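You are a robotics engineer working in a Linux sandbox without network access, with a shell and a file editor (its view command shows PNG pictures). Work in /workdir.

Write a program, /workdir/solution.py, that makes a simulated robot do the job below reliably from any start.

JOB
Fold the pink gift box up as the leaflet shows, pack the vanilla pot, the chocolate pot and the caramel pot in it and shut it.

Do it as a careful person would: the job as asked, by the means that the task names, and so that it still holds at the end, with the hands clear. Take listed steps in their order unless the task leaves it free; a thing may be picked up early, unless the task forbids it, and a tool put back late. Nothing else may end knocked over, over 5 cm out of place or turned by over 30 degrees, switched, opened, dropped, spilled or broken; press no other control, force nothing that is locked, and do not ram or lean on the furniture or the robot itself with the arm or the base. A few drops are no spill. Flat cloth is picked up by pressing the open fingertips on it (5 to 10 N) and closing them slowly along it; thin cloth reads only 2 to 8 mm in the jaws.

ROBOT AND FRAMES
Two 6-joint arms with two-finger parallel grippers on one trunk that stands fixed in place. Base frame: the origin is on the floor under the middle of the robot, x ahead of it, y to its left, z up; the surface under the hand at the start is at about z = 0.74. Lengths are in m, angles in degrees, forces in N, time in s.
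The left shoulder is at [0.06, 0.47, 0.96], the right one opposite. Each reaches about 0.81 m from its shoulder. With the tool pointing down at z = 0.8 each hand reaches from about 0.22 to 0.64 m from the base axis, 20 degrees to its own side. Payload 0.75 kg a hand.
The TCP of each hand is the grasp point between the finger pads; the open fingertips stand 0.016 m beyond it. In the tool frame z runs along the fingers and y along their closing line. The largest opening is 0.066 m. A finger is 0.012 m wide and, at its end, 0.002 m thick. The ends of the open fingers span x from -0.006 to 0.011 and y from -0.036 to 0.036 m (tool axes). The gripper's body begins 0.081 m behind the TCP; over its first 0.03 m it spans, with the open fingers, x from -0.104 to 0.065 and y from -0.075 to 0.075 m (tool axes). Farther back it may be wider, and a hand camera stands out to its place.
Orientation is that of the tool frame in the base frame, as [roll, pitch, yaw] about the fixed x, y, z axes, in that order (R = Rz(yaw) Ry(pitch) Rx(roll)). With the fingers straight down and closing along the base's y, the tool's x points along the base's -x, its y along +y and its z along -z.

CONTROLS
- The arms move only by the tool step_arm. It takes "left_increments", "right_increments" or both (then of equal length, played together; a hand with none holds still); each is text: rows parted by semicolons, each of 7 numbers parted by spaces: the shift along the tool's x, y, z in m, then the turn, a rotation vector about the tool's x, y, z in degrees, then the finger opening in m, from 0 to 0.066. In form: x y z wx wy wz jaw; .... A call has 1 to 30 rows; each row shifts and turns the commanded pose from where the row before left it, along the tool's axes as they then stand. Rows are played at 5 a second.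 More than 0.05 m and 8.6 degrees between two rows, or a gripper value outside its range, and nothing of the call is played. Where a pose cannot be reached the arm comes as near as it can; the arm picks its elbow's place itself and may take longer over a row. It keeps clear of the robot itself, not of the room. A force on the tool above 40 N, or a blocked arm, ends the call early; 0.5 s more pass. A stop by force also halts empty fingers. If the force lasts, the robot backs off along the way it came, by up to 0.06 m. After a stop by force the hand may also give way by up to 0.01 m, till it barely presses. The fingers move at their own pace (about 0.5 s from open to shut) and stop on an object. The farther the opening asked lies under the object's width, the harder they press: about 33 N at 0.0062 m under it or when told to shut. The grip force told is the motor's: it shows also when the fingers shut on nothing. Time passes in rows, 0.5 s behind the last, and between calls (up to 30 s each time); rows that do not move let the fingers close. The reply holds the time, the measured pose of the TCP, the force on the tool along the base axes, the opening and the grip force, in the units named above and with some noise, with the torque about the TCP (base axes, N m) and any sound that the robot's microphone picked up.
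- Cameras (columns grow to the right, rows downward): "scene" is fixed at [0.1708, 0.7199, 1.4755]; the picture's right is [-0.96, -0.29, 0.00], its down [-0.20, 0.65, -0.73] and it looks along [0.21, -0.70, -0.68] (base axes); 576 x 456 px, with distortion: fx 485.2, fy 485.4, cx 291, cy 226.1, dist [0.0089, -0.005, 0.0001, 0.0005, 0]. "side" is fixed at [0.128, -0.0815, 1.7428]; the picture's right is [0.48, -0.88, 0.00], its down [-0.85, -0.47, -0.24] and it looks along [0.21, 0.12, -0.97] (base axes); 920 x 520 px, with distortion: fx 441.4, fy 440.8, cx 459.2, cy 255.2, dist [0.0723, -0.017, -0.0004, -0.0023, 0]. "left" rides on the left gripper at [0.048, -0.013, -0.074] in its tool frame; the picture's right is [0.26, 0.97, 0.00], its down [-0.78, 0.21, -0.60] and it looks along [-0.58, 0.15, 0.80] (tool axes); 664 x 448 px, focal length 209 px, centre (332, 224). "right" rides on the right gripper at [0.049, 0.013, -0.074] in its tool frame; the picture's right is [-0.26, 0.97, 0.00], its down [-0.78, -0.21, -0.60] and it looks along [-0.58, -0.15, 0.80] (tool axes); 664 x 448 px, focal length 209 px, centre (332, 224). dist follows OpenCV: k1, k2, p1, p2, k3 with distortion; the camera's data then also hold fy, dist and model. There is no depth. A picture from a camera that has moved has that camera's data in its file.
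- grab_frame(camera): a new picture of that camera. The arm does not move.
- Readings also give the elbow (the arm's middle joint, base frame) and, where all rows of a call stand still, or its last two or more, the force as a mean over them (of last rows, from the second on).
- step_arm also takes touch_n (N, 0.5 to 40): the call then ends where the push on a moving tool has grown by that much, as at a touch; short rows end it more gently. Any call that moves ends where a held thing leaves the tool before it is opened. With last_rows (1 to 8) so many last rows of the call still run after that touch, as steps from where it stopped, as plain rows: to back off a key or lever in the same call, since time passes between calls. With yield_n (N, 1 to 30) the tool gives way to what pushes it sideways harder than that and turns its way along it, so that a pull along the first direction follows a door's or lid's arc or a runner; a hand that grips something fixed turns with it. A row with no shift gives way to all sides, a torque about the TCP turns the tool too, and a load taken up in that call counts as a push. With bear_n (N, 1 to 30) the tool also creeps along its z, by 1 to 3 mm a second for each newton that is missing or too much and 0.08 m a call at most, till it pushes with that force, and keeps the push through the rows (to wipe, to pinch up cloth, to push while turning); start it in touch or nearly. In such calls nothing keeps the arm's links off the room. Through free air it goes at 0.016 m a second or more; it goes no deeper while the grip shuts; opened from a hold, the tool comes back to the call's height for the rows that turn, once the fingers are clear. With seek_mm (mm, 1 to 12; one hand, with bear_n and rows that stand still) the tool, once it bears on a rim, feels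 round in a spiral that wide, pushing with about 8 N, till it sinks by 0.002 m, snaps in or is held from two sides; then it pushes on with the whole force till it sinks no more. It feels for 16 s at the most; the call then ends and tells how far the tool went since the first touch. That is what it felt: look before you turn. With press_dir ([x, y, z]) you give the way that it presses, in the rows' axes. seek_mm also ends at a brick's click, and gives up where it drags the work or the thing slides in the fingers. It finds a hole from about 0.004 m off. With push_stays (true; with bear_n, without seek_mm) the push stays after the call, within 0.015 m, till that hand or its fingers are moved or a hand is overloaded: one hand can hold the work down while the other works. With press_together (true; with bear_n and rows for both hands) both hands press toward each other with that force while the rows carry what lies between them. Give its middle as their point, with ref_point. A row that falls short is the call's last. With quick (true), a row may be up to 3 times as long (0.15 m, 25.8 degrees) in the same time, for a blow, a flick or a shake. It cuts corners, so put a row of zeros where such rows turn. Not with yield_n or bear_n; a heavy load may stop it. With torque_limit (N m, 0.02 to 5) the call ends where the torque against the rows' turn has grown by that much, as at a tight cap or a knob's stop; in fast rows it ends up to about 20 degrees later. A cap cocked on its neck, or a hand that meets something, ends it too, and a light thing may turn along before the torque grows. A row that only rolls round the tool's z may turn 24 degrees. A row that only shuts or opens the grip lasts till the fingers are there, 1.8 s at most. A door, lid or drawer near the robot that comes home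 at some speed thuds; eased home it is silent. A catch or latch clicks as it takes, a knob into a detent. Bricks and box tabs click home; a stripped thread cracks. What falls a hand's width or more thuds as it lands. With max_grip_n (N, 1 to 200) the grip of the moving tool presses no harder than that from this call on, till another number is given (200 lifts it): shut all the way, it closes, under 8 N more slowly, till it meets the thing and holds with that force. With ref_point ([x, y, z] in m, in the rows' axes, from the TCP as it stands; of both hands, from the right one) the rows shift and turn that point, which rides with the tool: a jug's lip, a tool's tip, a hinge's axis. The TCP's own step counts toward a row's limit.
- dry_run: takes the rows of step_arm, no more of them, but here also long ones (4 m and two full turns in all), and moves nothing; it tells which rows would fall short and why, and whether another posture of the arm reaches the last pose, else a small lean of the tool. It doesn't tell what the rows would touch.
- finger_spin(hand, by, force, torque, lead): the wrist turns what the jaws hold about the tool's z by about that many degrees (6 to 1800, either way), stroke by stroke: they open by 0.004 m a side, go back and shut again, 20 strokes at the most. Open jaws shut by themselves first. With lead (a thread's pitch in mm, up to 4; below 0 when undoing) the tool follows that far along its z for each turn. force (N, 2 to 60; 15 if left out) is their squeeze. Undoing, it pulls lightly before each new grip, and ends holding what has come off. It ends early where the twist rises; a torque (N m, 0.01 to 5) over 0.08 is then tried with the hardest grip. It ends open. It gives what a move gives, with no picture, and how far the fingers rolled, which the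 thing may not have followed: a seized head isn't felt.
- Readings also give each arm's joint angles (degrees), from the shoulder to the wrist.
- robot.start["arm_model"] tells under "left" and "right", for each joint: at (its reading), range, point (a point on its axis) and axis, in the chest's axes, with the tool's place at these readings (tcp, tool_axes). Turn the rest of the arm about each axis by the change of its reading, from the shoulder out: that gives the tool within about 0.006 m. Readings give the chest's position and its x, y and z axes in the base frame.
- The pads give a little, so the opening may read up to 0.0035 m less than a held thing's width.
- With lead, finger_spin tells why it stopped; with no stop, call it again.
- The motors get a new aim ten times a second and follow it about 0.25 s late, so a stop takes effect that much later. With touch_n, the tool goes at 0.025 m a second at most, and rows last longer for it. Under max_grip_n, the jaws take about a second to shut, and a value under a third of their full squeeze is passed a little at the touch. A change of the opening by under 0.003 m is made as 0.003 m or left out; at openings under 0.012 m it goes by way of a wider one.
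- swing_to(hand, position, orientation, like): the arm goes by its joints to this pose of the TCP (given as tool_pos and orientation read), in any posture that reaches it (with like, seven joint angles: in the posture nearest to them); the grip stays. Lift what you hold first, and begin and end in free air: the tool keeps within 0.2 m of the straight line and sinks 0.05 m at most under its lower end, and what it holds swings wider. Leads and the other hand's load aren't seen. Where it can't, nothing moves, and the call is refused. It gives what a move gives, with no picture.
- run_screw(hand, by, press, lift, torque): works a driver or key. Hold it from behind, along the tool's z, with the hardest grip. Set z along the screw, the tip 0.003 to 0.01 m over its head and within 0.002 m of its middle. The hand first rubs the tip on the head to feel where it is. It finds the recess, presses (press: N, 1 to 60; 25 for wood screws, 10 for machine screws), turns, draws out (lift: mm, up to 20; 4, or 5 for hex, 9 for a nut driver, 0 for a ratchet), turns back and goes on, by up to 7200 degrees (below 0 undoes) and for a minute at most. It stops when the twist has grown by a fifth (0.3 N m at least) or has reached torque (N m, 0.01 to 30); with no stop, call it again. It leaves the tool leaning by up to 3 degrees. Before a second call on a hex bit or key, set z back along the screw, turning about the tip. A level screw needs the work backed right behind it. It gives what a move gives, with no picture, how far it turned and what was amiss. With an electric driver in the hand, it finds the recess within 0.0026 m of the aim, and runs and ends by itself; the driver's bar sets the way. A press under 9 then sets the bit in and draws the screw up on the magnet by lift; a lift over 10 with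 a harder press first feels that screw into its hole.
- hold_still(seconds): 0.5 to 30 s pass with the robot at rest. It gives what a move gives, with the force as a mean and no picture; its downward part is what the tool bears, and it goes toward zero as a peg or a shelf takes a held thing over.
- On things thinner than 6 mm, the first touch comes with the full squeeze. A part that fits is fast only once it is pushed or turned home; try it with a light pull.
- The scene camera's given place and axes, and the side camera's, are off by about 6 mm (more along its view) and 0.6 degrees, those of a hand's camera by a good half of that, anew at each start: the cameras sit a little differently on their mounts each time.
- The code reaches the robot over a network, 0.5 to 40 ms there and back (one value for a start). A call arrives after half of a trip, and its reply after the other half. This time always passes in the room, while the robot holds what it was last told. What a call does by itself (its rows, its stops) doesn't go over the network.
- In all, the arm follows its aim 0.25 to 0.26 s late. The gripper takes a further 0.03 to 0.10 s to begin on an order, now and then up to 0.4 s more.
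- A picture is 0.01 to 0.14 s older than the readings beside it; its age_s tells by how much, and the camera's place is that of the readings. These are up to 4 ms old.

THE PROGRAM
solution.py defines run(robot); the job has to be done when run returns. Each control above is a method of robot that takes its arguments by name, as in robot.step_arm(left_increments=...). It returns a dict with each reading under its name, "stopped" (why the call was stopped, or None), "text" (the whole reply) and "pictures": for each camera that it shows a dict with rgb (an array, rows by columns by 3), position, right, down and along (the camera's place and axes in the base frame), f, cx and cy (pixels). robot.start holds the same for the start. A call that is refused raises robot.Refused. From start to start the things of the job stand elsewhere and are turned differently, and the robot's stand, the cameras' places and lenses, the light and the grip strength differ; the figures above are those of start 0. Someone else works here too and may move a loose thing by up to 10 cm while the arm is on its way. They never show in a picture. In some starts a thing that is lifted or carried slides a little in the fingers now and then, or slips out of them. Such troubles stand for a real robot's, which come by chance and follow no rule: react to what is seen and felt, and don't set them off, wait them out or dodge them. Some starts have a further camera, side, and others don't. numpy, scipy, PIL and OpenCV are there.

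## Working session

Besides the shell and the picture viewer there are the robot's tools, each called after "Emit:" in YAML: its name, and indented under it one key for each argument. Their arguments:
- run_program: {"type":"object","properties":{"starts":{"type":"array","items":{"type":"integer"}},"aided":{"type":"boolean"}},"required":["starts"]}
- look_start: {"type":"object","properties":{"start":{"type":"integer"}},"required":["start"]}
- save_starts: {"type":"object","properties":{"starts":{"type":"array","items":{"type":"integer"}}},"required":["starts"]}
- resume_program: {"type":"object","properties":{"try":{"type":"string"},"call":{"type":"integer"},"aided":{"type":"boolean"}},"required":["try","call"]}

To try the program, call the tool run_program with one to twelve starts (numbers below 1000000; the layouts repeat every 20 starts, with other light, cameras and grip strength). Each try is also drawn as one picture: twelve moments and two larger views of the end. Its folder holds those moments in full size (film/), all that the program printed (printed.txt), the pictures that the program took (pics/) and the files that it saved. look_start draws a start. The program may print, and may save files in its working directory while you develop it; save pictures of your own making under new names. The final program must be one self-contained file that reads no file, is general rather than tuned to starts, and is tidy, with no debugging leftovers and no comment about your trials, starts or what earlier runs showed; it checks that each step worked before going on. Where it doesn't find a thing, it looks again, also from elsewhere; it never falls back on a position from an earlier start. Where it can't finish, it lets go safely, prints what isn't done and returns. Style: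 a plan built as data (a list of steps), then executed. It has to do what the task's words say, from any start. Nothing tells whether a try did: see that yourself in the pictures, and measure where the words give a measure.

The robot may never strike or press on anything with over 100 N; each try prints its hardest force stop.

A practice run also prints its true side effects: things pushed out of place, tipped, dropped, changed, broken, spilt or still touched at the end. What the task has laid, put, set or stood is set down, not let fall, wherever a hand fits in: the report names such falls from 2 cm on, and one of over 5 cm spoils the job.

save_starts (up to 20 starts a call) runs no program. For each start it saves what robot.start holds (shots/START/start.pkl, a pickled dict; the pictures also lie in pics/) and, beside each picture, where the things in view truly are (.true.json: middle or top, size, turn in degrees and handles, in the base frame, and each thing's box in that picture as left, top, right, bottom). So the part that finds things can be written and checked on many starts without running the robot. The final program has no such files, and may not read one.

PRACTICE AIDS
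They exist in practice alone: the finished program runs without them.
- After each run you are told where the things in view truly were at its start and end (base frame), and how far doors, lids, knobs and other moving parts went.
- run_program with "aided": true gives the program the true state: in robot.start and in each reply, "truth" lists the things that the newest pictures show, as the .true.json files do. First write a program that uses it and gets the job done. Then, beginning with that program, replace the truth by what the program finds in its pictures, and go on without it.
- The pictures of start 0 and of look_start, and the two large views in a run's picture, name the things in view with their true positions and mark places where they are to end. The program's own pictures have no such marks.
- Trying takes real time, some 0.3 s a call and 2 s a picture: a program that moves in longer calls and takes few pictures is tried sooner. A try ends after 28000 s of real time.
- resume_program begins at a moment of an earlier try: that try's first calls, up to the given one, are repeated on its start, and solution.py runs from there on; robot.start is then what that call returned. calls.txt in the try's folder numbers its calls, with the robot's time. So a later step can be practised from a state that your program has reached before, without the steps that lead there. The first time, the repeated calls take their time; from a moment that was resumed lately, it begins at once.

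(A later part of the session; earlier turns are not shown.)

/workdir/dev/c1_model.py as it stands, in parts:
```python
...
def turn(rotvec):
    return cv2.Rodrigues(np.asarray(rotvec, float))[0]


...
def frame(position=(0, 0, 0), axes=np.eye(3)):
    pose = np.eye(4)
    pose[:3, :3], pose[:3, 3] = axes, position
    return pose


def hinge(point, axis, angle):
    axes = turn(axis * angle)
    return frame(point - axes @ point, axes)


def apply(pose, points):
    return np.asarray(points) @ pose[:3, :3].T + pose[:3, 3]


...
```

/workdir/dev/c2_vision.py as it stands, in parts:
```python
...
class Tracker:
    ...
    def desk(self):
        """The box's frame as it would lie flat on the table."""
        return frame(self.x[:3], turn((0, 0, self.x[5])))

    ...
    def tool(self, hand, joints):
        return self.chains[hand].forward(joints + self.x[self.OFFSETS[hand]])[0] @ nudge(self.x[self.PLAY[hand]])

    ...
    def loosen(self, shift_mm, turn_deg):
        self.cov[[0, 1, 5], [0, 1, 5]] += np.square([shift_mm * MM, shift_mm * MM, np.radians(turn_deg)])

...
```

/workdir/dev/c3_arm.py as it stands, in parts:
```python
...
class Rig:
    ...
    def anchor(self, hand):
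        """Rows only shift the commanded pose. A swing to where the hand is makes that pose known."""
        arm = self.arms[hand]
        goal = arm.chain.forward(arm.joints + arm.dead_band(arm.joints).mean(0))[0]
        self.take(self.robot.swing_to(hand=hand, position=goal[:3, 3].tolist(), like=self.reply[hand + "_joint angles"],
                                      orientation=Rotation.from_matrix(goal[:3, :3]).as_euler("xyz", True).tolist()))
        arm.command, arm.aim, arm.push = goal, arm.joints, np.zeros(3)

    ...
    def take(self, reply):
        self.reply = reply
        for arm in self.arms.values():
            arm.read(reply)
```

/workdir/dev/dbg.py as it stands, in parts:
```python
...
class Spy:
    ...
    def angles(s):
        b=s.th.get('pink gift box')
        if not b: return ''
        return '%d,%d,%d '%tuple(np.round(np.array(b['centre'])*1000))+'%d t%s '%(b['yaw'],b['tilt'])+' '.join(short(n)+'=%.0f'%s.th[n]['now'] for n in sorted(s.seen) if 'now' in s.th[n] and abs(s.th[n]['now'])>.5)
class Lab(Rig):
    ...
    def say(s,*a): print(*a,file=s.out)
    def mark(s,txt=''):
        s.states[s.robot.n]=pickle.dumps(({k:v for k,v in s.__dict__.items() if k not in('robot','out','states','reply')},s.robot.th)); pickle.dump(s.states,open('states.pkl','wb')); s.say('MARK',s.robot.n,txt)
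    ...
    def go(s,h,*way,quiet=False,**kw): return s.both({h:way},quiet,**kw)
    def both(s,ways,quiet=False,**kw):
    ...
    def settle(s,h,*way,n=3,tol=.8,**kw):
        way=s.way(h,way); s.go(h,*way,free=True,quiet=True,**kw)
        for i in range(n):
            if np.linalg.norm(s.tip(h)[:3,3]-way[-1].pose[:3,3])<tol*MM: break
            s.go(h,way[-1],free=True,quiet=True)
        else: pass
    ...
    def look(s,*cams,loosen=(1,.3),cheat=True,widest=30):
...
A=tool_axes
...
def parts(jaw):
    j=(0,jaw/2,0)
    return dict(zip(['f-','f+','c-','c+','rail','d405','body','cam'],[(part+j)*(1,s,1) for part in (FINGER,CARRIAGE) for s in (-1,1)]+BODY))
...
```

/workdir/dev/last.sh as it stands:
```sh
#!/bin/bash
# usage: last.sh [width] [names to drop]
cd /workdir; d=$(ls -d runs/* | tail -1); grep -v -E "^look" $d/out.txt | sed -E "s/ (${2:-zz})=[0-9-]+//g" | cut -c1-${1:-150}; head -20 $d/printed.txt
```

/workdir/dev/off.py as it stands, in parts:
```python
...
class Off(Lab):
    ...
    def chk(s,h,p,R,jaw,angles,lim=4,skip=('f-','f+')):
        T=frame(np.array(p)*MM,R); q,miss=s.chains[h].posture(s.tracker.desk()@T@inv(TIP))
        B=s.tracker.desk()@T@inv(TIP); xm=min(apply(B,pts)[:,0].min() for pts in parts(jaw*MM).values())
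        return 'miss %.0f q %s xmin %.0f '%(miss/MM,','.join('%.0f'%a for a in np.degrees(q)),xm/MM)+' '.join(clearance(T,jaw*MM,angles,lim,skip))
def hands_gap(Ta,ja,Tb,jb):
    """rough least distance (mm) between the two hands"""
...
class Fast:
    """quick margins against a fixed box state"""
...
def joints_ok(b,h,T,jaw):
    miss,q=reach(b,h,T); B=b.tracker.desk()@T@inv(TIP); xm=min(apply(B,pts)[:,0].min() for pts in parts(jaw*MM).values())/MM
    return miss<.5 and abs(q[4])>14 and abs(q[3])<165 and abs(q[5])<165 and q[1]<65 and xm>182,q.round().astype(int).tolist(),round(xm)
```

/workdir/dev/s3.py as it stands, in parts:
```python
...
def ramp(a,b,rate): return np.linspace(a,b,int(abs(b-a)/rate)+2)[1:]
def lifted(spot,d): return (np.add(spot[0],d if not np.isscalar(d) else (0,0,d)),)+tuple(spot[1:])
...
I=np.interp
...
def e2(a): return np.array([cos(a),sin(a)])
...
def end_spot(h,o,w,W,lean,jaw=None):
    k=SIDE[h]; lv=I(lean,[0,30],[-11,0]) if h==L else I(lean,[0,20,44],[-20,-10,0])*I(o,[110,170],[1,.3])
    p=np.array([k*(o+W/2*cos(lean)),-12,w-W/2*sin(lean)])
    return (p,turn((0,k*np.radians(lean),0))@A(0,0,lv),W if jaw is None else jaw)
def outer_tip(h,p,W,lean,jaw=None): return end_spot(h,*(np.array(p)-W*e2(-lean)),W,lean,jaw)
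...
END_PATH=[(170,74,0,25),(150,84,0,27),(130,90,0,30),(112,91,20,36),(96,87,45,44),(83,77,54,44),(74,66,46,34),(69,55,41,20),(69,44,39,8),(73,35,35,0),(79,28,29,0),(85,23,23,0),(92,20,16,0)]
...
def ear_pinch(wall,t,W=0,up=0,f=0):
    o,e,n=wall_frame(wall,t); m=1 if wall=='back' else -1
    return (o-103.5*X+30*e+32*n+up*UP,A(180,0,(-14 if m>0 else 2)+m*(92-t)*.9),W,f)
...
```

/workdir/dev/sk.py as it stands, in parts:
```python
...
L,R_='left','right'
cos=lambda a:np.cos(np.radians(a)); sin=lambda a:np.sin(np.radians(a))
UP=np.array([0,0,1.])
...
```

```bash
cd /workdir; cat >> dev/s3.py <<'E'
def ridge(to,tt): return np.array([105.8,.75])+55.9*e2(to)+5*e2(to+tt)
def ridge_spot(h,to,tt,gap=0,f=0,fa=90,lean=15,v=0):
    k=SIDE[h]; R=A(90,k*lean,-3); p=ridge(to,tt)+(1+gap)*e2(90-lean)
    return (np.array([k*p[0],v,p[1]]),R,0,-f*np.array([k*cos(fa),0,sin(fa)]))
E
cat > solution.py <<'E'
import sys; sys.path.insert(0,'/workdir/dev')
from s3 import *
def run(robot):
    b=Lab(robot,('054',243)); h=R_
    b.go(h,end_spot(h,100,22,6,0,24),end_spot(h,100,110,6,0,24))
    to,tt=52,29
    b.go(h,ridge_spot(h,to,tt,60,lean=30)[:2]+(66,),far=True,free=True); b.look(h,loosen=(2,1))
    b.settle(h,ridge_spot(h,to,tt,10,lean=30),n=2)
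    b.go(h,ridge_spot(h,to,tt,0,lean=30),ridge_spot(h,to,tt,0,4,to,lean=30),step=.004)
    for t in (65,78,90):
        b.go(h,ridge_spot(h,t,tt,0,4,min(t,70),lean=I(t,[52,90],[30,20])),step=.004)
    b.look(h); b.mark()
    for tt,f in ((40,8),(55,12),(70,16),(80,20),(90,24),(90,28),(90,32)):
        if not b.go(h,ridge_spot(h,90,tt,0,f,max(tt,60),lean=I(tt,[30,90],[20,8])),step=.002): break
        b.take(b.robot.hold_still(seconds=4))
    b.look(h)
    b.go(h,ridge_spot(h,90,90,2),ridge_spot(h,90,90,60)); b.look(h)
E
```

```text
(no output)
```

Emit:
resume_program:
  try: "054_start6"
  call: 243
  aided: true

```text
start 6: the program ran to its end; ended at 568 s after 25 calls; force stops 1, the hardest at 40 N; side effects: gift box left back ear is still touched; picture: runs/055_start6/film.png
truly, at the start (base frame, m): pink gift box middle [0.35, 0.163, 0.741], turned -108.0 degrees; vanilla pot middle [0.341, -0.184, 0.771], turned -87.0 degrees; pink gift box inside top [0.354, 0.161, 0.742], turned -108.0 degrees; chocolate pot middle [0.428, -0.161, 0.771], turned -75.0 degrees; caramel pot middle [0.515, -0.138, 0.771], turned -63.0 degrees; pink gift box front wall middle [0.275, 0.187, 0.741], turned to 0.0 degrees (shut 90.0, open 0.0); pink gift box back wall middle [0.425, 0.138, 0.741], turned to -0.0 degrees (shut 90.0, open 0.0); pink gift box right outer wall middle [0.308, 0.035, 0.741], turned to -0.0 degrees (shut 90.0, open 0.0); pink gift box right front ear middle [0.237, 0.068, 0.741], turned to -0.0 degrees (shut 90.0, open 0.0); pink gift box right back ear middle [0.384, 0.019, 0.741], turned to 0.0 degrees (shut 90.0, open 0.0); pink gift box right wall top middle [0.299, 0.007, 0.741], turned to -0.0 degrees (shut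 90.0, open 0.0); pot board middle [0.428, -0.161, 0.745], turned -75.0 degrees; pink gift box right inner wall middle [0.289, -0.022, 0.741], turned to -0.0 degrees (shut 90.0, open 0.0); pink gift box lid middle [0.499, 0.113, 0.741], turned to -0.0 degrees (shut 90.0, open 0.0); pink gift box left outer wall middle [0.392, 0.29, 0.741], turned to -0.0 degrees (shut 90.0, open 0.0); pink gift box right lid wing middle [0.463, 0.001, 0.741], turned to 0.0 degrees (shut 90.0, open 0.0)
truly, at the end (base frame, m): pink gift box middle [0.358, 0.172, 0.741], turned -88.0 degrees; vanilla pot middle [0.341, -0.184, 0.771], turned -87.0 degrees; pink gift box inside top [0.362, 0.172, 0.742], turned -88.0 degrees; chocolate pot middle [0.428, -0.161, 0.771], turned -75.0 degrees; caramel pot middle [0.515, -0.138, 0.771], turned -63.0 degrees; pink gift box left back ear middle [0.383, 0.277, 0.767], turned to 87.0 degrees (shut 90.0, open 0.0); pink gift box left front ear middle [0.322, 0.276, 0.77], turned to 83.7 degrees (shut 90.0, open 0.0); pink gift box left outer wall middle [0.354, 0.306, 0.741], turned to 0.6 degrees (shut 90.0, open 0.0); pink gift box left wall top middle [0.353, 0.336, 0.742], turned to 0.7 degrees (shut 90.0, open 0.0); pink gift box left lid wing middle [0.427, 0.292, 0.843], turned to 12.0 degrees (shut 90.0, open 0.0); pink gift box right lid wing middle [0.439, 0.056, 0.84], turned to 0.1 degrees (shut 90.0, open 0.0); pink gift box right inner wall middle [0.362, 0.058, 0.798], turned to 67.2 degrees (shut 90.0, open 0.0); pink gift box left inner wall middle [0.352, 0.363, 0.753], turned to 24.2 degrees (shut 90.0, open 0.0); pink gift box right wall top middle [0.363, 0.032, 0.788], turned to 44.0 degrees (shut 90.0, open 0.0); pink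 gift box back wall middle [0.409, 0.173, 0.769], turned to 91.4 degrees (shut 90.0, open 0.0); pink gift box right front ear middle [0.329, 0.066, 0.77], turned to 86.9 degrees (shut 90.0, open 0.0)
truly, parts that move: pink gift box front wall turns from 90 (shut) to 0 (open) degrees: 0 at the start, 0 to 0 on the way, 0 at the end; pink gift box back wall turns from 90 (shut) to 0 (open) degrees: -0 at the start, -0 to 91.6 on the way, 91.4 at the end; pink gift box right outer wall turns from 90 (shut) to 0 (open) degrees: -0 at the start, -0 to 90.6 on the way, 90.4 at the end; pink gift box right front ear turns from 90 (shut) to 0 (open) degrees: -0 at the start, -0 to 91.2 on the way, 86.9 at the end; pink gift box right back ear turns from 90 (shut) to 0 (open) degrees: 0 at the start, 0 to 93 on the way, 89.9 at the end; pink gift box right wall top turns from 90 (shut) to 0 (open) degrees: -0 at the start, -0 to 77.2 on the way, 44 at the end; pink gift box right inner wall turns from 90 (shut) to 0 (open) degrees: -0 at the start, -0 to 128.1 on the way, 67.2 at the end; pink gift box lid turns from 90 (shut) to 0 (open) degrees: -0 at the start, -0 to -0 on the way, -0 at the end
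```

```bash
cd /workdir; dev/last.sh 200 'li|lo|lt|lw'
```

```text
244 r 103,-12,110 e 1.3,2.5,-0.8 F -2,1,-4 j24.1/0 | 357,170,741 -88 t0 lbe=87 lfe=84 rfe=88 ri=79 ro=52 rt=29
245 r 171,0,103 e 1.1,2.3,-1.7 F -8,6,-3 j66.0/0 | 357,170,741 -88 t0 B=92 lbe=87 lfe=84 ri=79 ro=52 rt=29
250 r 141,0,51 e 0.1,-3.4,-3.6 F 6,-4,4 j0.0/22 | 357,170,741 -88 t0 lbe=87 lfe=84 rbe=88 rfe=88 ri=79 ro=51 rt=31
251 r 130,0,57 e 0.9,-2.9,-4.1 F 8,-7,3 j0.0/22 | 357,171,741 -88 t0 lbe=87 lfe=84 rbe=89 rfe=88 ri=78 ro=62 rt=35
252 r 116,0,61 e 1.0,-3.1,-3.7 F 9,-6,4 j0.0/22 | 357,171,741 -88 t0 lbe=87 lfe=84 rbe=89 rfe=88 ri=77 ro=76 rt=35
253 r 104,0,62 e 0.6,-3.0,-2.8 F 9,-6,4 j0.0/22 | 357,171,741 -88 t0 lbe=87 lfe=84 rbe=89 rfe=89 ri=77 ro=89 rt=35
MARK 254 
255 r 103,0,61 e -0.6,-2.7,-2.9 F 10,-5,7 j0.0/21 | 357,171,741 -88 t0 lbe=87 lfe=84 rbe=90 rfe=90 ri=77 ro=90 rt=48
257 r 102,0,60 e -0.7,-2.8,-3.3 F 13,-6,12 j0.0/22 | 357,171,741 -88 t0 lbe=87 lfe=84 rbe=93 rfe=91 ri=70 ro=91 rt=65
259 r 101,0,59 e -1.2,-2.2,-2.1 F 13,-6,18 j0.0/22 | 358,172,741 -88 t0 lbe=88 lfe=84 rbe=93 rfe=91 ri=69 ro=90 rt=68
261 r 101,-0,59 e -0.9,-1.8,-1.6 F 14,-7,23 j0.0/22 | 358,172,741 -88 t0 lbe=88 lfe=84 rbe=90 rfe=90 ri=69 ro=90 rt=71
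263 r 101,-0,58 e -0.7,-2.1,-0.8 F 12,-9,27 j0.0/22 | 358,173,741 -88 t0 lbe=88 lfe=84 rbe=90 rfe=90 ri=69 ro=90 rt=74
STOP stopped in row 1 (right hand): the force on the tool passed its limit at 40 N (the readings are from after the
265 r 101,-0,58 e -0.2,-0.6,-0.7 F 0,1,3 j0.0/0 | 358,172,741 -88 t0 lbe=87 lfe=84 rbe=90 rfe=91 ri=68 ro=90 rt=74
267 r 117,0,116 e -1.7,4.0,14.4 F -11,9,-2 j0.0/0 | 358,172,741 -88 t0 B=91 lbe=87 lfe=84 rfe=87 ri=67 rt=44
```

```bash
cd /workdir; cat >> dev/s3.py <<'E'
def lock_spot(side,to,tt,lean,roll,reach,gap=0,f=0,fa=90,inset=2,W=60,v=36):
    """back fingertip on the ridge; reach: how far the front fingertip stands outward of the back one"""
    k=SIDE[side]; R=turn((0,k*np.radians(lean),0))@A(k*90,0,-roll)
    for _ in range(4):
        y=R[:,1]*np.sign(R[1,1]); R=turn((0,0,(k*reach+W*y[0])/(W*y[1])))@R
    y=R[:,1]*np.sign(R[1,1]); p=ridge(to,tt)+e2(90-lean)+gap*e2(to)-inset*e2(-lean)
    return (np.array([k*p[0],v,p[1]])-y*(W/2+1),R,W,-f*np.array([k*cos(fa),0,sin(fa)]))
def lock_end(b,side,h=L):
    to,tt=b.robot.th[side+' outer']['now'],b.robot.th[side+' top']['now']; S=lambda *a,**k:lock_spot(side,*a,**k)
    b.go(h,lifted(S(to,tt,12,-5,3,25),50)[:2]+(66,),far=True,free=True); b.look(h,loosen=(2,1))
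    b.settle(h,S(to,tt,12,-5,3,12),n=2)
    b.go(h,S(to,tt,12,-5,3),S(to,tt,12,-5,3,0,3,to),step=.004)
    b.go(h,*[S(t,tt,12,-5,3,0,4,min(t,72)) for t in ramp(to,90,3)])
    b.look(h); b.mark()
    for t,f,lean in ((45,8,8),(65,12,0),(80,16,-6),(90,18,-12)):
        b.go(h,S(90,t,lean,-5,I(t,[45,90],[-3,-14]),0,f,max(t,72)),step=.002,swing=3)
    for roll,reach in ((10,-14),(25,-12),(25,-6),(25,-3),(25,0),(25,3)):
        b.go(h,S(90,90,-12,roll,reach,0,18),step=.002,swing=3)
    b.look(h); b.mark()
    b.go(h,S(90,90,-12,25,-6,0),S(90,90,-12,25,-10,8),S(90,90,-12,20,-10,70)); b.look(h)
E
cat > solution.py <<'E'
import sys; sys.path.insert(0,'/workdir/dev')
from s3 import *
def run(robot):
    b=Lab(robot,('054',243)); h=R_
    b.go(h,end_spot(h,100,22,6,0,24),end_spot(h,100,110,6,0,24))
    b.go(h,((330,-40,170),A(0,10,-10),66),far=True)
    S=lambda *a,**k:ear_pinch('back',*a,**k)
    b.go(L,S(90),S(90,10),S(90,24),S(90,24,70)); b.mark()
    lock_end(b,R_)
E
```

```text
(no output)
```

Emit:
resume_program:
  try: "054_start6"
  call: 243
  aided: true

```text
start 6: the program ran to its end; ended at 572 s after 25 calls; force stops 5, the hardest at 45 N; side effects: none; picture: runs/056_start6/film.png
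truly, at the start (base frame, m): pink gift box middle [0.35, 0.163, 0.741], turned -108.0 degrees; vanilla pot middle [0.341, -0.184, 0.771], turned -87.0 degrees; pink gift box inside top [0.354, 0.161, 0.742], turned -108.0 degrees; chocolate pot middle [0.428, -0.161, 0.771], turned -75.0 degrees; caramel pot middle [0.515, -0.138, 0.771], turned -63.0 degrees; pink gift box front wall middle [0.275, 0.187, 0.741], turned to 0.0 degrees (shut 90.0, open 0.0); pink gift box back wall middle [0.425, 0.138, 0.741], turned to -0.0 degrees (shut 90.0, open 0.0); pink gift box right outer wall middle [0.308, 0.035, 0.741], turned to -0.0 degrees (shut 90.0, open 0.0); pink gift box right front ear middle [0.237, 0.068, 0.741], turned to -0.0 degrees (shut 90.0, open 0.0); pink gift box right back ear middle [0.384, 0.019, 0.741], turned to 0.0 degrees (shut 90.0, open 0.0); pink gift box right wall top middle [0.299, 0.007, 0.741], turned to -0.0 degrees (shut 90.0, open 0.0); pot board middle [0.428, -0.161, 0.745], turned -75.0 degrees; pink gift box right inner wall middle [0.289, -0.022, 0.741], turned to -0.0 degrees (shut 90.0, open 0.0); pink gift box lid middle [0.499, 0.113, 0.741], turned to -0.0 degrees (shut 90.0, open 0.0); pink gift box left outer wall middle [0.392, 0.29, 0.741], turned to -0.0 degrees (shut 90.0, open 0.0); pink gift box right lid wing middle [0.463, 0.001, 0.741], turned to 0.0 degrees (shut 90.0, open 0.0)
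truly, at the end (base frame, m): pink gift box middle [0.38, 0.123, 0.741], turned -94.0 degrees; vanilla pot middle [0.341, -0.184, 0.771], turned -87.0 degrees; pink gift box inside top [0.384, 0.122, 0.742], turned -94.0 degrees; chocolate pot middle [0.428, -0.161, 0.771], turned -75.0 degrees; caramel pot middle [0.515, -0.138, 0.771], turned -63.0 degrees; pink gift box right inner wall middle [0.372, 0.007, 0.8], turned to 79.0 degrees (shut 90.0, open 0.0); pink gift box right lid wing middle [0.466, -0.002, 0.834], turned to 0.1 degrees (shut 90.0, open 0.0); pink gift box right back ear middle [0.406, 0.017, 0.771], turned to 88.2 degrees (shut 90.0, open 0.0); pink gift box right wall top middle [0.37, -0.018, 0.787], turned to 26.1 degrees (shut 90.0, open 0.0); pink gift box right front ear middle [0.342, 0.021, 0.769], turned to 88.0 degrees (shut 90.0, open 0.0); pink gift box lid middle [0.474, 0.116, 0.833], turned to -33.0 degrees (shut 90.0, open 0.0); pink gift box right outer wall middle [0.371, 0.0, 0.763], turned to 51.8 degrees (shut 90.0, open 0.0); pink gift box front wall middle [0.327, 0.126, 0.769], turned to 86.4 degrees (shut 90.0, open 0.0); pink gift box back wall middle [0.435, 0.119, 0.769], turned to 80.4 degrees (shut 90.0, open 0.0); pink gift box tuck flap middle [0.524, 0.113, 0.888], turned to 0.3 degrees (shut 90.0, open 0.0); pink gift box left back ear middle [0.421, 0.226, 0.771], turned to 84.2 degrees (shut 90.0, open 0.0)
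truly, parts that move: pink gift box front wall turns from 90 (shut) to 0 (open) degrees: 0 at the start, 0 to 89.5 on the way, 86.4 at the end; pink gift box back wall turns from 90 (shut) to 0 (open) degrees: -0 at the start, -0 to 92.1 on the way, 80.4 at the end; pink gift box right outer wall turns from 90 (shut) to 0 (open) degrees: -0 at the start, -0 to 90.4 on the way, 51.8 at the end; pink gift box right front ear turns from 90 (shut) to 0 (open) degrees: -0 at the start, -0 to 134.6 on the way, 88 at the end; pink gift box right back ear turns from 90 (shut) to 0 (open) degrees: 0 at the start, 0 to 148.7 on the way, 88.2 at the end; pink gift box right wall top turns from 90 (shut) to 0 (open) degrees: -0 at the start, -0 to 54.8 on the way, 26.1 at the end; pink gift box right inner wall turns from 90 (shut) to 0 (open) degrees: -0 at the start, -0 to 124.8 on the way, 79 at the end; pink gift box lid turns from 90 (shut) to 0 (open) degrees: -0 at the start, -33.2 to -0 on the way, -33 at the end
```

```bash
cd /workdir; dev/last.sh 200 'li|lo|lt|lw|lbe|lfe'
```

```text
244 r 103,-12,110 e 1.6,3.7,-0.2 F -2,1,-4 j24.1/0 | 357,170,741 -88 t0 rfe=88 ri=79 ro=52 rt=29
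245 r 330,-40,170 e -1.4,4.4,-0.4 F -6,4,-0 j66.0/0 | 357,170,741 -88 t0 B=92 F=82 L=-33 rbe=88
246 l -104,19,101 e 1.5,1.6,4.4 F -0,0,-4 j23.8/0 | 357,169,741 -88 t0 B=80 F=82 L=-33
MARK 246 
248 l 156,5,123 e 2.9,0.1,7.4 F -10,-8,-1 j66.0/0 | 357,169,741 -88 t0 B=80 F=82 L=-33 rbe=87 rfe=88 ri=79 ro=52 rt=29
253 l 141,5,54 e -4.3,4.9,-0.9 F 3,2,3 j59.8/0 | 357,170,741 -88 t0 B=80 F=82 L=-33 rbe=87 rfe=88 ri=84 ro=51 rt=31
254 l 103,5,65 e -3.5,4.7,0.7 F 12,7,-2 j59.8/0 | 357,177,741 -88 t0 B=80 F=82 L=-33 rbe=86 rfe=88 ri=80 ro=50 rt=29
MARK 255 
256 l 99,5,64 e -5.3,4.0,-2.7 F 10,5,-0 j59.8/0 | 356,177,741 -88 t0 B=80 F=82 L=-33 rbe=98 rfe=90 ri=84 ro=60 rt=30
257 l 95,5,62 e -6.9,4.9,-1.5 F 6,5,5 j59.8/0 | 357,177,742 -88 t1 B=81 F=82 L=-33 rbe=106 rfe=98 ri=84 ro=63 rt=30
258 l 93,6,61 e -7.6,4.3,0.2 F 4,4,8 j59.5/0 | 357,177,741 -88 t0 B=81 F=82 L=-33 rbe=109 rfe=100 ri=85 ro=64 rt=29
259 l 91,6,60 e -6.9,5.0,1.7 F 1,3,12 j59.2/0 | 357,177,742 -88 t1 B=81 F=82 L=-33 rbe=109 rfe=100 ri=87 ro=64 rt=27
260 l 91,6,52 e -8.9,5.3,4.6 F -3,1,19 j60.2/1 | 360,167,741 -89 t0 B=92 F=90 L=-33 rbe=149 rfe=135 ri=94 ro=77 rt=19
STOP stopped in row 5 (left hand): the force on the tool passed its limit at 45 N (the readings are from after the 
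261 l 92,8,44 e 1.5,8.6,21.0 F -3,-1,5 j59.5/0 | 368,153,741 -90 t0 B=92 F=87 L=-33 rbe=148 rfe=97 ri=93 ro=77 rt=20
STOP stopped in row 11 (left hand): the force on the tool passed its limit at 40 N (the readings are from after the
262 l 96,8,44 e -1.6,10.4,21.1 F -1,-1,5 j59.5/0 | 369,152,741 -90 t0 B=92 F=86 L=-33 rbe=147 rfe=88 ri=92 ro=77 rt=20
STOP stopped in row 11 (left hand): the force on the tool passed its limit at 40 N (the readings are from after the
263 l 97,8,44 e -3.2,11.1,21.1 F -1,-0,5 j59.8/0 | 369,150,741 -89 t0 B=92 F=86 L=-33 rbe=146 rfe=88 ri=93 ro=77 rt=21
STOP stopped in row 13 (left hand): the force on the tool passed its limit at 40 N (the readings are from after the
MISS 0.009563665800663963
264 l 99,8,44 e -2.4,12.4,21.2 F -3,-1,4 j59.5/0 | 370,147,741 -89 t0 B=92 F=86 L=-33 rbe=144 rfe=88 ri=93 ro=77 rt=20
STOP stopped in row 12 (left hand): the force on the tool passed its limit at 40 N (the readings are from after the
MISS 0.025426281028586746
265 l 100,8,44 e -2.5,12.3,21.4 F -2,0,5 j59.5/0 | 371,147,741 -89 t0 B=92 F=86 L=-33 rbe=142 rfe=88 ri=93 ro=76 rt=21
MARK 266 
267 l 93,7,117 e 0.3,1.9,4.3 F 1,-1,-4 j59.8/0 | 380,123,741 -94 t0 B=80 F=86 L=-33 rfe=88 ri=79 ro=52 rt=26
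```

```bash
cd /workdir; cat >> dev/s3.py <<'E'
def shift_box(b,d,hands=HANDS,f=4):
    tr=b.tracker; M=frame(tr.desk()[:3,:3]@np.array([*d,0.])*MM)
    b.both({h:[Spot(M@b.tracker.tool(h,b.arms[h].joints)@TIP,None,-UP*f)] for h in hands},step=.006)
    tr.x[:2]+=M[:2,3]; tr.loosen(3,1)
E
cat > solution.py <<'E'
import sys; sys.path.insert(0,'/workdir/dev')
from s3 import *
def run(robot):
    b=Lab(robot,('053',236)); h=R_
    shift_box(b,(45,-10)); b.look(h,L); b.mark()
    T=inv(b.tracker.desk())@b.tip(h); b.say(T[:3,3]/MM)
    for a in (5,10,15,20,25,30):
        piv=np.array([106.5,0,57])*MM; Q=hinge(piv,np.array([0,1.,0]),-np.radians(a))
        P=Q@frame((-35*np.tan(np.radians(max(a-5,0)))/2*MM,0,0))@T
        if not b.go(h,(P[:3,3]/MM,P[:3,:3],0,10),step=.002,swing=1): break
    b.take(b.robot.hold_still(seconds=8))
    b.look(h,L); b.mark()
    b.go(h,(P[:3,3]/MM,P[:3,:3],40),end_spot(h,100,110,6,0,40))
    b.look(h,L)
E
```

```text
(no output)
```

Emit:
resume_program:
  try: "053_start6"
  call: 236
  aided: true

```text
start 6: the program ran to its end; ended at 551 s after 15 calls; force stops 0; side effects: gift box left back ear is still touched; picture: runs/057_start6/film.png
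truly, at the start (base frame, m): pink gift box middle [0.35, 0.163, 0.741], turned -108.0 degrees; vanilla pot middle [0.341, -0.184, 0.771], turned -87.0 degrees; pink gift box inside top [0.354, 0.161, 0.742], turned -108.0 degrees; chocolate pot middle [0.428, -0.161, 0.771], turned -75.0 degrees; caramel pot middle [0.515, -0.138, 0.771], turned -63.0 degrees; pink gift box front wall middle [0.275, 0.187, 0.741], turned to 0.0 degrees (shut 90.0, open 0.0); pink gift box back wall middle [0.425, 0.138, 0.741], turned to -0.0 degrees (shut 90.0, open 0.0); pink gift box right outer wall middle [0.308, 0.035, 0.741], turned to -0.0 degrees (shut 90.0, open 0.0); pink gift box right front ear middle [0.237, 0.068, 0.741], turned to -0.0 degrees (shut 90.0, open 0.0); pink gift box right back ear middle [0.384, 0.019, 0.741], turned to 0.0 degrees (shut 90.0, open 0.0); pink gift box right wall top middle [0.299, 0.007, 0.741], turned to -0.0 degrees (shut 90.0, open 0.0); pot board middle [0.428, -0.161, 0.745], turned -75.0 degrees; pink gift box right inner wall middle [0.289, -0.022, 0.741], turned to -0.0 degrees (shut 90.0, open 0.0); pink gift box lid middle [0.499, 0.113, 0.741], turned to -0.0 degrees (shut 90.0, open 0.0); pink gift box left outer wall middle [0.392, 0.29, 0.741], turned to -0.0 degrees (shut 90.0, open 0.0); pink gift box right lid wing middle [0.463, 0.001, 0.741], turned to 0.0 degrees (shut 90.0, open 0.0)
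truly, at the end (base frame, m): pink gift box middle [0.37, 0.113, 0.742], turned -77.0 degrees; vanilla pot middle [0.341, -0.184, 0.771], turned -87.0 degrees; pink gift box inside top [0.374, 0.114, 0.743], turned -77.0 degrees; chocolate pot middle [0.428, -0.161, 0.771], turned -75.0 degrees; caramel pot middle [0.515, -0.138, 0.771], turned -63.0 degrees; pink gift box left back ear middle [0.374, 0.226, 0.769], turned to 75.5 degrees (shut 90.0, open 0.0); pink gift box left front ear middle [0.315, 0.209, 0.769], turned to 83.4 degrees (shut 90.0, open 0.0); pink gift box left outer wall middle [0.339, 0.244, 0.742], turned to 0.7 degrees (shut 90.0, open 0.0); pink gift box left wall top middle [0.332, 0.273, 0.742], turned to 1.0 degrees (shut 90.0, open 0.0); pink gift box left lid wing middle [0.415, 0.246, 0.844], turned to 12.1 degrees (shut 90.0, open 0.0); pink gift box left inner wall middle [0.326, 0.299, 0.754], turned to 24.0 degrees (shut 90.0, open 0.0); pink gift box back wall middle [0.42, 0.125, 0.771], turned to 89.2 degrees (shut 90.0, open 0.0); pink gift box front wall middle [0.318, 0.101, 0.769], turned to 86.3 degrees (shut 90.0, open 0.0); pink gift box lid middle [0.445, 0.132, 0.842], turned to -31.2 degrees (shut 90.0, open 0.0); pink gift box right inner wall middle [0.396, 0.002, 0.8], turned to 79.0 degrees (shut 90.0, open 0.0); pink gift box right wall top middle [0.402, -0.023, 0.789], turned to 31.2 degrees (shut 90.0, open 0.0)
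truly, parts that move: pink gift box front wall turns from 90 (shut) to 0 (open) degrees: 0 at the start, 0 to 86.3 on the way, 86.3 at the end; pink gift box back wall turns from 90 (shut) to 0 (open) degrees: -0 at the start, -0 to 89.2 on the way, 89.2 at the end; pink gift box right outer wall turns from 90 (shut) to 0 (open) degrees: -0 at the start, -0 to 90.5 on the way, 90.5 at the end; pink gift box right front ear turns from 90 (shut) to 0 (open) degrees: -0 at the start, -0 to 90 on the way, 89.9 at the end; pink gift box right back ear turns from 90 (shut) to 0 (open) degrees: 0 at the start, 0 to 89.9 on the way, 89.9 at the end; pink gift box right wall top turns from 90 (shut) to 0 (open) degrees: -0 at the start, -0 to 61.5 on the way, 31.2 at the end; pink gift box right inner wall turns from 90 (shut) to 0 (open) degrees: -0 at the start, -0 to 128.1 on the way, 79 at the end; pink gift box lid turns from 90 (shut) to 0 (open) degrees: -0 at the start, -31.2 to -0 on the way, -31.2 at the end
```

```bash
cd /workdir; dev/last.sh 200 'li|lo|lt|lw|lbe|lfe'
```

```text
237 l -60,8,29 e -0.0,-0.5,1.1 F -5,-3,3 j1.0/28 | 342,129,741 -91 t0 rbe=90 rfe=90 ri=126 ro=90 rt=53
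237 r 148,-19,23 e -1.2,0.4,0.6 F -12,4,0 j5.1/28 | 342,129,741 -91 t0 rbe=90 rfe=90 ri=126 ro=90 rt=53
MARK 239 
[103.  -10.   23.3]
240 r 106,-10,23 e -0.8,0.2,-0.4 F 6,-2,13 j5.4/28 | 342,127,741 -91 t0 rbe=90 rfe=90 ri=124 ro=90 rt=55
241 r 107,-10,23 e -1.4,0.0,-0.6 F 7,-3,13 j6.8/28 | 342,127,741 -91 t0 rbe=90 rfe=90 ri=122 ro=90 rt=57
242 r 109,-10,23 e -1.4,-0.1,-0.8 F 9,-3,11 j9.9/28 | 342,127,741 -91 t0 rbe=90 rfe=90 ri=120 ro=90 rt=60
243 r 110,-10,23 e -1.0,-0.1,-1.2 F 8,-3,12 j13.3/28 | 342,127,741 -91 t0 rbe=90 rfe=90 ri=118 ro=90 rt=62
MISS 0.04778008662231261
244 r 112,-10,22 e -8.6,1.5,35.8 F 6,-2,4 j8.8/28 | 343,125,757 -91 t9 rbe=90 rfe=90 ri=126 ro=90 rt=54
MISS 0.15503419065266968
245 r 113,-10,22 e 3.7,-8.7,88.8 F -36,12,-11 j5.4/28 | 335,99,792 -92 t22 rbe=90 rfe=90 ri=125 ro=90 rt=55
MARK 248 
MISS 0.18881789935595067
['heard: thud']
249 r 103,-12,110 e 43.3,40.4,80.4 F -3,1,-2 j40.1/0 | 370,113,742 -77 t1 B=89 F=86 L=-31 ri=79 rt=31
```

```bash
cd /workdir; cat > dev/t3.py <<'E'
from off import *
from s3 import *
b=Off('057',239)
ang={'front':88,'back':90,'lid':-33,'right outer':90,'right top':90,'right inner':90,'right front ear':90,'right back ear':90,'left front ear':86,'left back ear':88,'left wing':12,'left inner':24}
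for args in ((52,29,25,-5,3),(90,45,8,-5,-3),(90,90,-14,-5,-14),(90,90,-14,25,0)):
    p,R,W,_=lock_spot(R_,*args); T=frame(p*MM,R)
    print(args,b.chk(R_,p,R,W,ang,skip=('f-','f+')))
    for lv in (-14,0,8):
        q=ear_pinch('back',92); Th=frame(q[0]*MM,A(180,0,lv)); print('   ',lv,hands_gap(T,W,Th,2),b.chk(L,q[0],A(180,0,lv),2,ang))
E
cd dev; python t3.py
```

```text
(52, 29, 25, -5, 3) miss 0 q 51,38,86,29,43,-61 xmin 279 
    -14 (116, 'd405', 'rail') miss 0 q 44,20,123,-21,28,-118 xmin 216 f-/lbe -1
    0 (114, 'd405', 'rail') miss 0 q 39,24,114,-0,42,-141 xmin 251 f-/lbe -1 cam/lw 1
    8 (114, 'd405', 'rail') miss 0 q 36,28,108,6,51,-148 xmin 266 f-/lbe -1 cam/L -6 cam/lw -9
(90, 45, 8, -5, -3) miss 0 q 57,52,54,9,70,-32 xmin 276 
    -14 (39, 'd405', 'rail') miss 0 q 44,20,123,-21,28,-118 xmin 216 f-/lbe -1
    0 (45, 'd405', 'rail') miss 0 q 39,24,114,-0,42,-141 xmin 251 f-/lbe -1 cam/lw 1
    8 (35, 'd405', 'rail') miss 0 q 36,28,108,6,51,-148 xmin 266 f-/lbe -1 cam/L -6 cam/lw -9
(90, 90, -14, -5, -14) miss 94 q 60,65,16,1,106,-16 xmin 281 f-/rt 0 f-/ri 0 rail/L 4
    -14 (2, 'd405', 'rail') miss 0 q 44,20,123,-21,28,-118 xmin 216 f-/lbe -1
    0 (-13, 'd405', 'rail') miss 0 q 39,24,114,-0,42,-141 xmin 251 f-/lbe -1 cam/lw 1
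    8 (-13, 'd405', 'rail') miss 0 q 36,28,108,6,51,-148 xmin 266 f-/lbe -1 cam/L -6 cam/lw -9
(90, 90, -14, 25, 0) miss 0 q 70,68,30,-27,89,-14 xmin 228 f-/rt -0 f-/ri -0 f+/F -1 f+/rfe -1 f+/rt -2 f+/ri -3
    -14 (-14, 'd405', 'rail') miss 0 q 44,20,123,-21,28,-118 xmin 216 f-/lbe -1
    0 (-9, 'd405', 'rail') miss 0 q 39,24,114,-0,42,-141 xmin 251 f-/lbe -1 cam/lw 1
    8 (6, 'd405', 'rail') miss 0 q 36,28,108,6,51,-148 xmin 266 f-/lbe -1 cam/L -6 cam/lw -9
```

```bash
cd /workdir; cat > dev/t3.py <<'E'
from off import *
from s3 import *
import itertools
side=sys.argv[1]; k=SIDE[side]; other=L if side==R_ else R_
b=Off('057',239,(float(sys.argv[2]),float(sys.argv[3]),-90))
ang={'front':88,'back':90,'lid':-33,side+' outer':90,side+' top':70,side+' inner':110,'right front ear':90,'right back ear':90,'left front ear':90,'left back ear':90,'left wing':12,'left inner':24}
F=Fast(ang,skip=[side+' '+n for n in('outer','top','inner','front ear','back ear')])
C=[]
for yaw,lv,v in itertools.product((0,180),(-25,-15,-5,5),(-12,5,22)):
    T=frame(np.array([k*103,v,22])*MM,A(yaw,0,lv)); ok=joints_ok(b,side,T,8); m=F(T,8)
    if ok[0] and m[0]>4: C.append((yaw,lv,v,T,ok[1]))
print([c[:3] for c in C])
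P=[]
for yaw,lu,lv,v in itertools.product((-90,-45,0,45,90,135,180),(5,20,35),(-50,-40,-25,0,15,25),(-36,36)):
    T=frame(np.array([k*100,v,58])*MM,A(yaw,-k*lu,lv)); m=F(T,0)
    if m[0]>4:
        ok=joints_ok(b,other,T,0)
        if ok[0]: P.append((yaw,lu,lv,v,T,ok[1]))
print(len(P))
from scipy.spatial import cKDTree
def cloud(T,j):
    out=[]
    for n,pts in parts(j*MM).items():
        s=np.linspace(0,1,7)[:,None,None,None]; out.append((pts[None,:,None]*s+pts[None,None,:]*(1-s)).reshape(-1,3))
    return apply(T@inv(TIP),np.unique(np.vstack(out).round(4),axis=0))
res=[]
for c in C:
    t=cKDTree(cloud(c[3],8))
    for p in P:
        if abs(p[3]-c[2])<25: continue
        d=t.query(cloud(p[4],0))[0].min()/MM
        if d>12: res.append((d,c,p))
res=[(hands_gap(c[3],8,p[4],0),c,p) for d,c,p in sorted(res,key=lambda r:-r[0])[:150]]
for g,c,p in sorted(res,key=lambda r:(-min(r[0][0],14),r[2][1]))[:22]: print(g,'clamp',c[:3],c[4],'press',p[:4],p[5])
E
cd dev; time python t3.py right .35 .135; python t3.py left .35 .06
```

```text
[(0, -25, -12), (0, -25, 5), (0, -25, 22), (0, -15, -12), (0, -15, 5), (0, -15, 22), (0, -5, -12), (180, -25, 5), (180, -25, 22), (180, -15, -12), (180, -15, 5), (180, -15, 22), (180, -5, -12), (180, -5, 5), (180, -5, 22), (180, 5, -12)]
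89
[(0, -25, -12), (0, -25, 5), (0, -25, 22), (0, -15, -12), (0, -15, 5), (0, -15, 22), (0, -5, -12), (180, -25, 5), (180, -25, 22), (180, -15, -12), (180, -15, 5), (180, -15, 22), (180, -5, -12), (180, -5, 5), (180, 5, -12)]
25
real	0m20.006s
user	0m20.134s
sys	0m0.072s
```

```bash
cd /workdir; cat > solution.py <<'E'
import sys; sys.path.insert(0,'/workdir/dev')
from s3 import *
def run(robot):
    b=Lab(robot,('054',243)); h=R_
    b.go(h,end_spot(h,100,22,6,0,24),end_spot(h,100,110,6,0,24))
    b.look(h,loosen=(2,1))
    b.go(h,end_spot(h,125,110,45,44),end_spot(h,125,82,45,44),free=True)
    for i,P in enumerate(END_PATH[4:]+[(97,19,10,0),(100,18,6,0,0),(100,18,6,0,0)]):
        if not b.go(h,end_spot(h,*P),step=.006,swing=4,free=i<3): b.anchor(h)
    b.take(b.robot.hold_still(seconds=8)); b.look(h); b.say(b.robot.angles()); b.mark()
E
```

```text
(no output)
```

Emit:
resume_program:
  try: "054_start6"
  call: 243
  aided: true

```text
start 6: the program ran to its end; ended at 558 s after 17 calls; force stops 0; side effects: gift box left back ear is still touched; gift box right inner is still touched; picture: runs/058_start6/film.png
truly, at the start (base frame, m): pink gift box middle [0.35, 0.163, 0.741], turned -108.0 degrees; vanilla pot middle [0.341, -0.184, 0.771], turned -87.0 degrees; pink gift box inside top [0.354, 0.161, 0.742], turned -108.0 degrees; chocolate pot middle [0.428, -0.161, 0.771], turned -75.0 degrees; caramel pot middle [0.515, -0.138, 0.771], turned -63.0 degrees; pink gift box front wall middle [0.275, 0.187, 0.741], turned to 0.0 degrees (shut 90.0, open 0.0); pink gift box back wall middle [0.425, 0.138, 0.741], turned to -0.0 degrees (shut 90.0, open 0.0); pink gift box right outer wall middle [0.308, 0.035, 0.741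], turned to -0.0 degrees (shut 90.0, open 0.0); pink gift box right front ear middle [0.237, 0.068, 0.741], turned to -0.0 degrees (shut 90.0, open 0.0); pink gift box right back ear middle [0.384, 0.019, 0.741], turned to 0.0 degrees (shut 90.0, open 0.0); pink gift box right wall top middle [0.299, 0.007, 0.741], turned to -0.0 degrees (shut 90.0, open 0.0); pot board middle [0.428, -0.161, 0.745], turned -75.0 degrees; pink gift box right inner wall middle [0.289, -0.022, 0.741], turned to -0.0 degrees (shut 90.0, open 0.0); pink gift box lid middle [0.499, 0.113, 0.741], turned to -0.0 degrees (shut 90.0, open 0.0); pink gift box left outer wall middle [0.392, 0.29, 0.741], turned to -0.0 degrees (shut 90.0, open 0.0); pink gift box right lid wing middle [0.463, 0.001, 0.741], turned to 0.0 degrees (shut 90.0, open 0.0)
truly, at the end (base frame, m): pink gift box middle [0.36, 0.178, 0.741], turned -88.0 degrees; vanilla pot middle [0.341, -0.184, 0.771], turned -87.0 degrees; pink gift box inside top [0.364, 0.178, 0.742], turned -88.0 degrees; chocolate pot middle [0.428, -0.161, 0.771], turned -75.0 degrees; caramel pot middle [0.515, -0.138, 0.771], turned -63.0 degrees; pink gift box left back ear middle [0.385, 0.282, 0.767], turned to 89.3 degrees (shut 90.0, open 0.0); pink gift box right inner wall middle [0.362, 0.091, 0.795], turned to 26.6 degrees (shut 90.0, open 0.0); pink gift box right wall top middle [0.363, 0.062, 0.796], turned to 81.5 degrees (shut 90.0, open 0.0); pink gift box left front ear middle [0.329, 0.283, 0.767], turned to 83.6 degrees (shut 90.0, open 0.0); pink gift box right outer wall middle [0.363, 0.066, 0.768], turned to 77.2 degrees (shut 90.0, open 0.0); pink gift box left outer wall middle [0.356, 0.312, 0.741], turned to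 0.0 degrees (shut 90.0, open 0.0); pink gift box right front ear middle [0.323, 0.093, 0.767], turned to 150.3 degrees (shut 90.0, open 0.0); pink gift box right back ear middle [0.391, 0.075, 0.767], turned to 89.1 degrees (shut 90.0, open 0.0); pink gift box left wall top middle [0.355, 0.342, 0.741], turned to 0.7 degrees (shut 90.0, open 0.0); pink gift box left lid wing middle [0.429, 0.298, 0.843], turned to 12.0 degrees (shut 90.0, open 0.0); pink gift box left inner wall middle [0.355, 0.369, 0.753], turned to 24.2 degrees (shut 90.0, open 0.0)
truly, parts that move: pink gift box front wall turns from 90 (shut) to 0 (open) degrees: 0 at the start, 0 to 0 on the way, 0 at the end; pink gift box back wall turns from 90 (shut) to 0 (open) degrees: -0 at the start, -0 to -0 on the way, -0 at the end; pink gift box right outer wall turns from 90 (shut) to 0 (open) degrees: -0 at the start, -0 to 90.4 on the way, 77.2 at the end; pink gift box right front ear turns from 90 (shut) to 0 (open) degrees: -0 at the start, -0 to 153.7 on the way, 150.3 at the end; pink gift box right back ear turns from 90 (shut) to 0 (open) degrees: 0 at the start, 0 to 90 on the way, 89.1 at the end; pink gift box right wall top turns from 90 (shut) to 0 (open) degrees: -0 at the start, -0 to 83.3 on the way, 81.5 at the end; pink gift box right inner wall turns from 90 (shut) to 0 (open) degrees: -0 at the start, -0 to 124.8 on the way, 26.6 at the end; pink gift box lid turns from 90 (shut) to 0 (open) degrees: -0 at the start, -0 to -0 on the way, -0 at the end
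```

```bash
cd /workdir; dev/last.sh 200 'li|lo|lt|lw|lbe|lfe'
```

```text
244 r 103,-12,110 e 1.8,3.9,-0.1 F -2,1,-4 j24.1/0 | 356,170,741 -89 t0 rfe=88 ri=79 ro=52 rt=29
246 r 141,-12,66 e 0.7,3.0,-2.3 F -1,1,2 j45.2/0 | 356,170,741 -89 t0 rbe=88 rfe=88 ri=79 ro=52 rt=29
247 r 112,-12,71 e 0.3,3.0,1.9 F 6,-4,3 j45.2/0 | 356,170,741 -89 t0 rbe=88 rfe=88 ri=79 ro=52 rt=29
248 r 102,-12,58 e -4.0,5.6,15.7 F 9,-6,14 j53.0/0 | 358,173,741 -89 t0 rbe=89 rfe=104 ri=67 ro=58 rt=49
249 r 93,-12,53 e -2.9,5.7,16.4 F 11,-7,19 j45.2/0 | 358,173,741 -89 t0 rbe=89 rfe=131 ri=64 ro=66 rt=51
250 r 88,-12,48 e -2.6,5.4,16.2 F 12,-6,20 j41.1/0 | 358,173,741 -89 t0 rbe=89 rfe=143 ri=60 ro=70 rt=54
251 r 88,-12,41 e -4.6,5.2,19.1 F 10,-3,18 j37.7/0 | 358,173,741 -89 t0 rbe=89 rfe=152 ri=55 ro=72 rt=58
252 r 91,-12,35 e -5.9,4.7,22.9 F 8,-3,20 j35.0/0 | 358,173,741 -89 t0 rbe=89 rfe=152 ri=52 ro=73 rt=60
253 r 94,-12,28 e -8.5,4.8,29.4 F -3,-0,32 j30.3/4 | 358,173,741 -89 t0 rbe=89 rfe=154 ri=42 ro=74 rt=69
254 r 96,-12,23 e -11.0,5.8,34.2 F 11,-7,31 j24.1/2 | 358,174,741 -89 t0 rbe=89 rfe=154 ri=35 ro=75 rt=75
255 r 100,-12,20 e -13.5,6.8,37.1 F -0,-1,33 j16.7/2 | 359,176,741 -89 t0 rbe=89 rfe=153 ri=31 ro=76 rt=78
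256 r 102,-12,19 e -14.2,7.5,38.0 F -7,2,36 j10.5/2 | 359,177,741 -88 t0 rbe=89 rfe=153 ri=28 ro=77 rt=80
257 r 103,-12,18 e -13.7,9.1,38.7 F 2,-2,34 j0.0/20 | 360,179,741 -88 t0 rbe=89 rfe=153 ri=24 ro=78 rt=83
258 r 103,-12,18 e -12.6,8.9,38.7 F 11,-4,26 j0.0/20 | 360,179,741 -88 t0 rbe=89 rfe=151 ri=26 ro=77 rt=82
360,178,741 -88 t0 rbe=89 rfe=150 ri=27 ro=77 rt=82
MARK 260 
```

```bash
cd /workdir; cat > solution.py <<'E'
import sys; sys.path.insert(0,'/workdir/dev')
from s3 import *
def run(robot):
    b=Lab(robot,('054',243)); h=R_
    b.go(h,end_spot(h,100,22,6,0,24),end_spot(h,100,110,6,0,24))
    b.look(h,loosen=(2,1))
    O=lambda to,g=0:outer_tip(h,np.array([105.8,.75])+44*e2(to)+(1+g)*e2(to-90),54,44)
    b.go(h,lifted(O(52,10),60),O(52,10),free=True)
    for t in (60,75,90): b.go(h,O(t),step=.006,free=True)
    for i,P in enumerate(END_PATH[6:]+[(97,19,10,0),(100,18,6,0,0),(100,18,6,0,0)]):
        if not b.go(h,end_spot(h,*P),step=.006,swing=4,free=i<1): b.anchor(h)
    b.take(b.robot.hold_still(seconds=8)); b.look(h); b.say(b.robot.angles()); b.mark()
E
```

```text
(no output)
```

Emit:
resume_program:
  try: "054_start6"
  call: 243
  aided: true

```text
start 6: the program ran to its end; ended at 552 s after 18 calls; force stops 0; side effects: gift box left back ear is still touched; gift box right side is still touched; gift box right inner is still touched; picture: runs/059_start6/film.png
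truly, at the start (base frame, m): pink gift box middle [0.35, 0.163, 0.741], turned -108.0 degrees; vanilla pot middle [0.341, -0.184, 0.771], turned -87.0 degrees; pink gift box inside top [0.354, 0.161, 0.742], turned -108.0 degrees; chocolate pot middle [0.428, -0.161, 0.771], turned -75.0 degrees; caramel pot middle [0.515, -0.138, 0.771], turned -63.0 degrees; pink gift box front wall middle [0.275, 0.187, 0.741], turned to 0.0 degrees (shut 90.0, open 0.0); pink gift box back wall middle [0.425, 0.138, 0.741], turned to -0.0 degrees (shut 90.0, open 0.0); pink gift box right outer wall middle [0.308, 0.035, 0.741], turned to -0.0 degrees (shut 90.0, open 0.0); pink gift box right front ear middle [0.237, 0.068, 0.741], turned to -0.0 degrees (shut 90.0, open 0.0); pink gift box right back ear middle [0.384, 0.019, 0.741], turned to 0.0 degrees (shut 90.0, open 0.0); pink gift box right wall top middle [0.299, 0.007, 0.741], turned to -0.0 degrees (shut 90.0, open 0.0); pot board middle [0.428, -0.161, 0.745], turned -75.0 degrees; pink gift box right inner wall middle [0.289, -0.022, 0.741], turned to -0.0 degrees (shut 90.0, open 0.0); pink gift box lid middle [0.499, 0.113, 0.741], turned to -0.0 degrees (shut 90.0, open 0.0); pink gift box left outer wall middle [0.392, 0.29, 0.741], turned to -0.0 degrees (shut 90.0, open 0.0); pink gift box right lid wing middle [0.463, 0.001, 0.741], turned to 0.0 degrees (shut 90.0, open 0.0)
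truly, at the end (base frame, m): pink gift box middle [0.357, 0.171, 0.741], turned -89.0 degrees; vanilla pot middle [0.341, -0.184, 0.771], turned -87.0 degrees; pink gift box inside top [0.361, 0.171, 0.742], turned -89.0 degrees; chocolate pot middle [0.428, -0.161, 0.771], turned -75.0 degrees; caramel pot middle [0.515, -0.138, 0.771], turned -63.0 degrees; pink gift box right inner wall middle [0.36, 0.07, 0.772], turned to 125.5 degrees (shut 90.0, open 0.0); pink gift box right front ear middle [0.327, 0.067, 0.77], turned to 89.9 degrees (shut 90.0, open 0.0); pink gift box right outer wall middle [0.36, 0.066, 0.769], turned to 90.4 degrees (shut 90.0, open 0.0); pink gift box left back ear middle [0.383, 0.276, 0.767], turned to 87.3 degrees (shut 90.0, open 0.0); pink gift box right wall top middle [0.36, 0.068, 0.798], turned to 54.0 degrees (shut 90.0, open 0.0); pink gift box left front ear middle [0.322, 0.276, 0.77], turned to 83.7 degrees (shut 90.0, open 0.0); pink gift box right back ear middle [0.388, 0.068, 0.767], turned to 89.9 degrees (shut 90.0, open 0.0); pink gift box left outer wall middle [0.354, 0.305, 0.741], turned to 0.6 degrees (shut 90.0, open 0.0); pink gift box left wall top middle [0.353, 0.335, 0.742], turned to 0.7 degrees (shut 90.0, open 0.0); pink gift box left lid wing middle [0.427, 0.291, 0.843], turned to 11.9 degrees (shut 90.0, open 0.0); pink gift box left inner wall middle [0.353, 0.362, 0.754], turned to 24.2 degrees (shut 90.0, open 0.0)
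truly, parts that move: pink gift box front wall turns from 90 (shut) to 0 (open) degrees: 0 at the start, 0 to 0 on the way, 0 at the end; pink gift box back wall turns from 90 (shut) to 0 (open) degrees: -0 at the start, -0 to -0 on the way, -0 at the end; pink gift box right outer wall turns from 90 (shut) to 0 (open) degrees: -0 at the start, -0 to 90.5 on the way, 90.4 at the end; pink gift box right front ear turns from 90 (shut) to 0 (open) degrees: -0 at the start, -0 to 90 on the way, 89.9 at the end; pink gift box right back ear turns from 90 (shut) to 0 (open) degrees: 0 at the start, 0 to 90 on the way, 89.9 at the end; pink gift box right wall top turns from 90 (shut) to 0 (open) degrees: -0 at the start, -0 to 54.8 on the way, 54 at the end; pink gift box right inner wall turns from 90 (shut) to 0 (open) degrees: -0 at the start, -0 to 127.1 on the way, 125.5 at the end; pink gift box lid turns from 90 (shut) to 0 (open) degrees: -0 at the start, -0 to -0 on the way, -0 at the end
```

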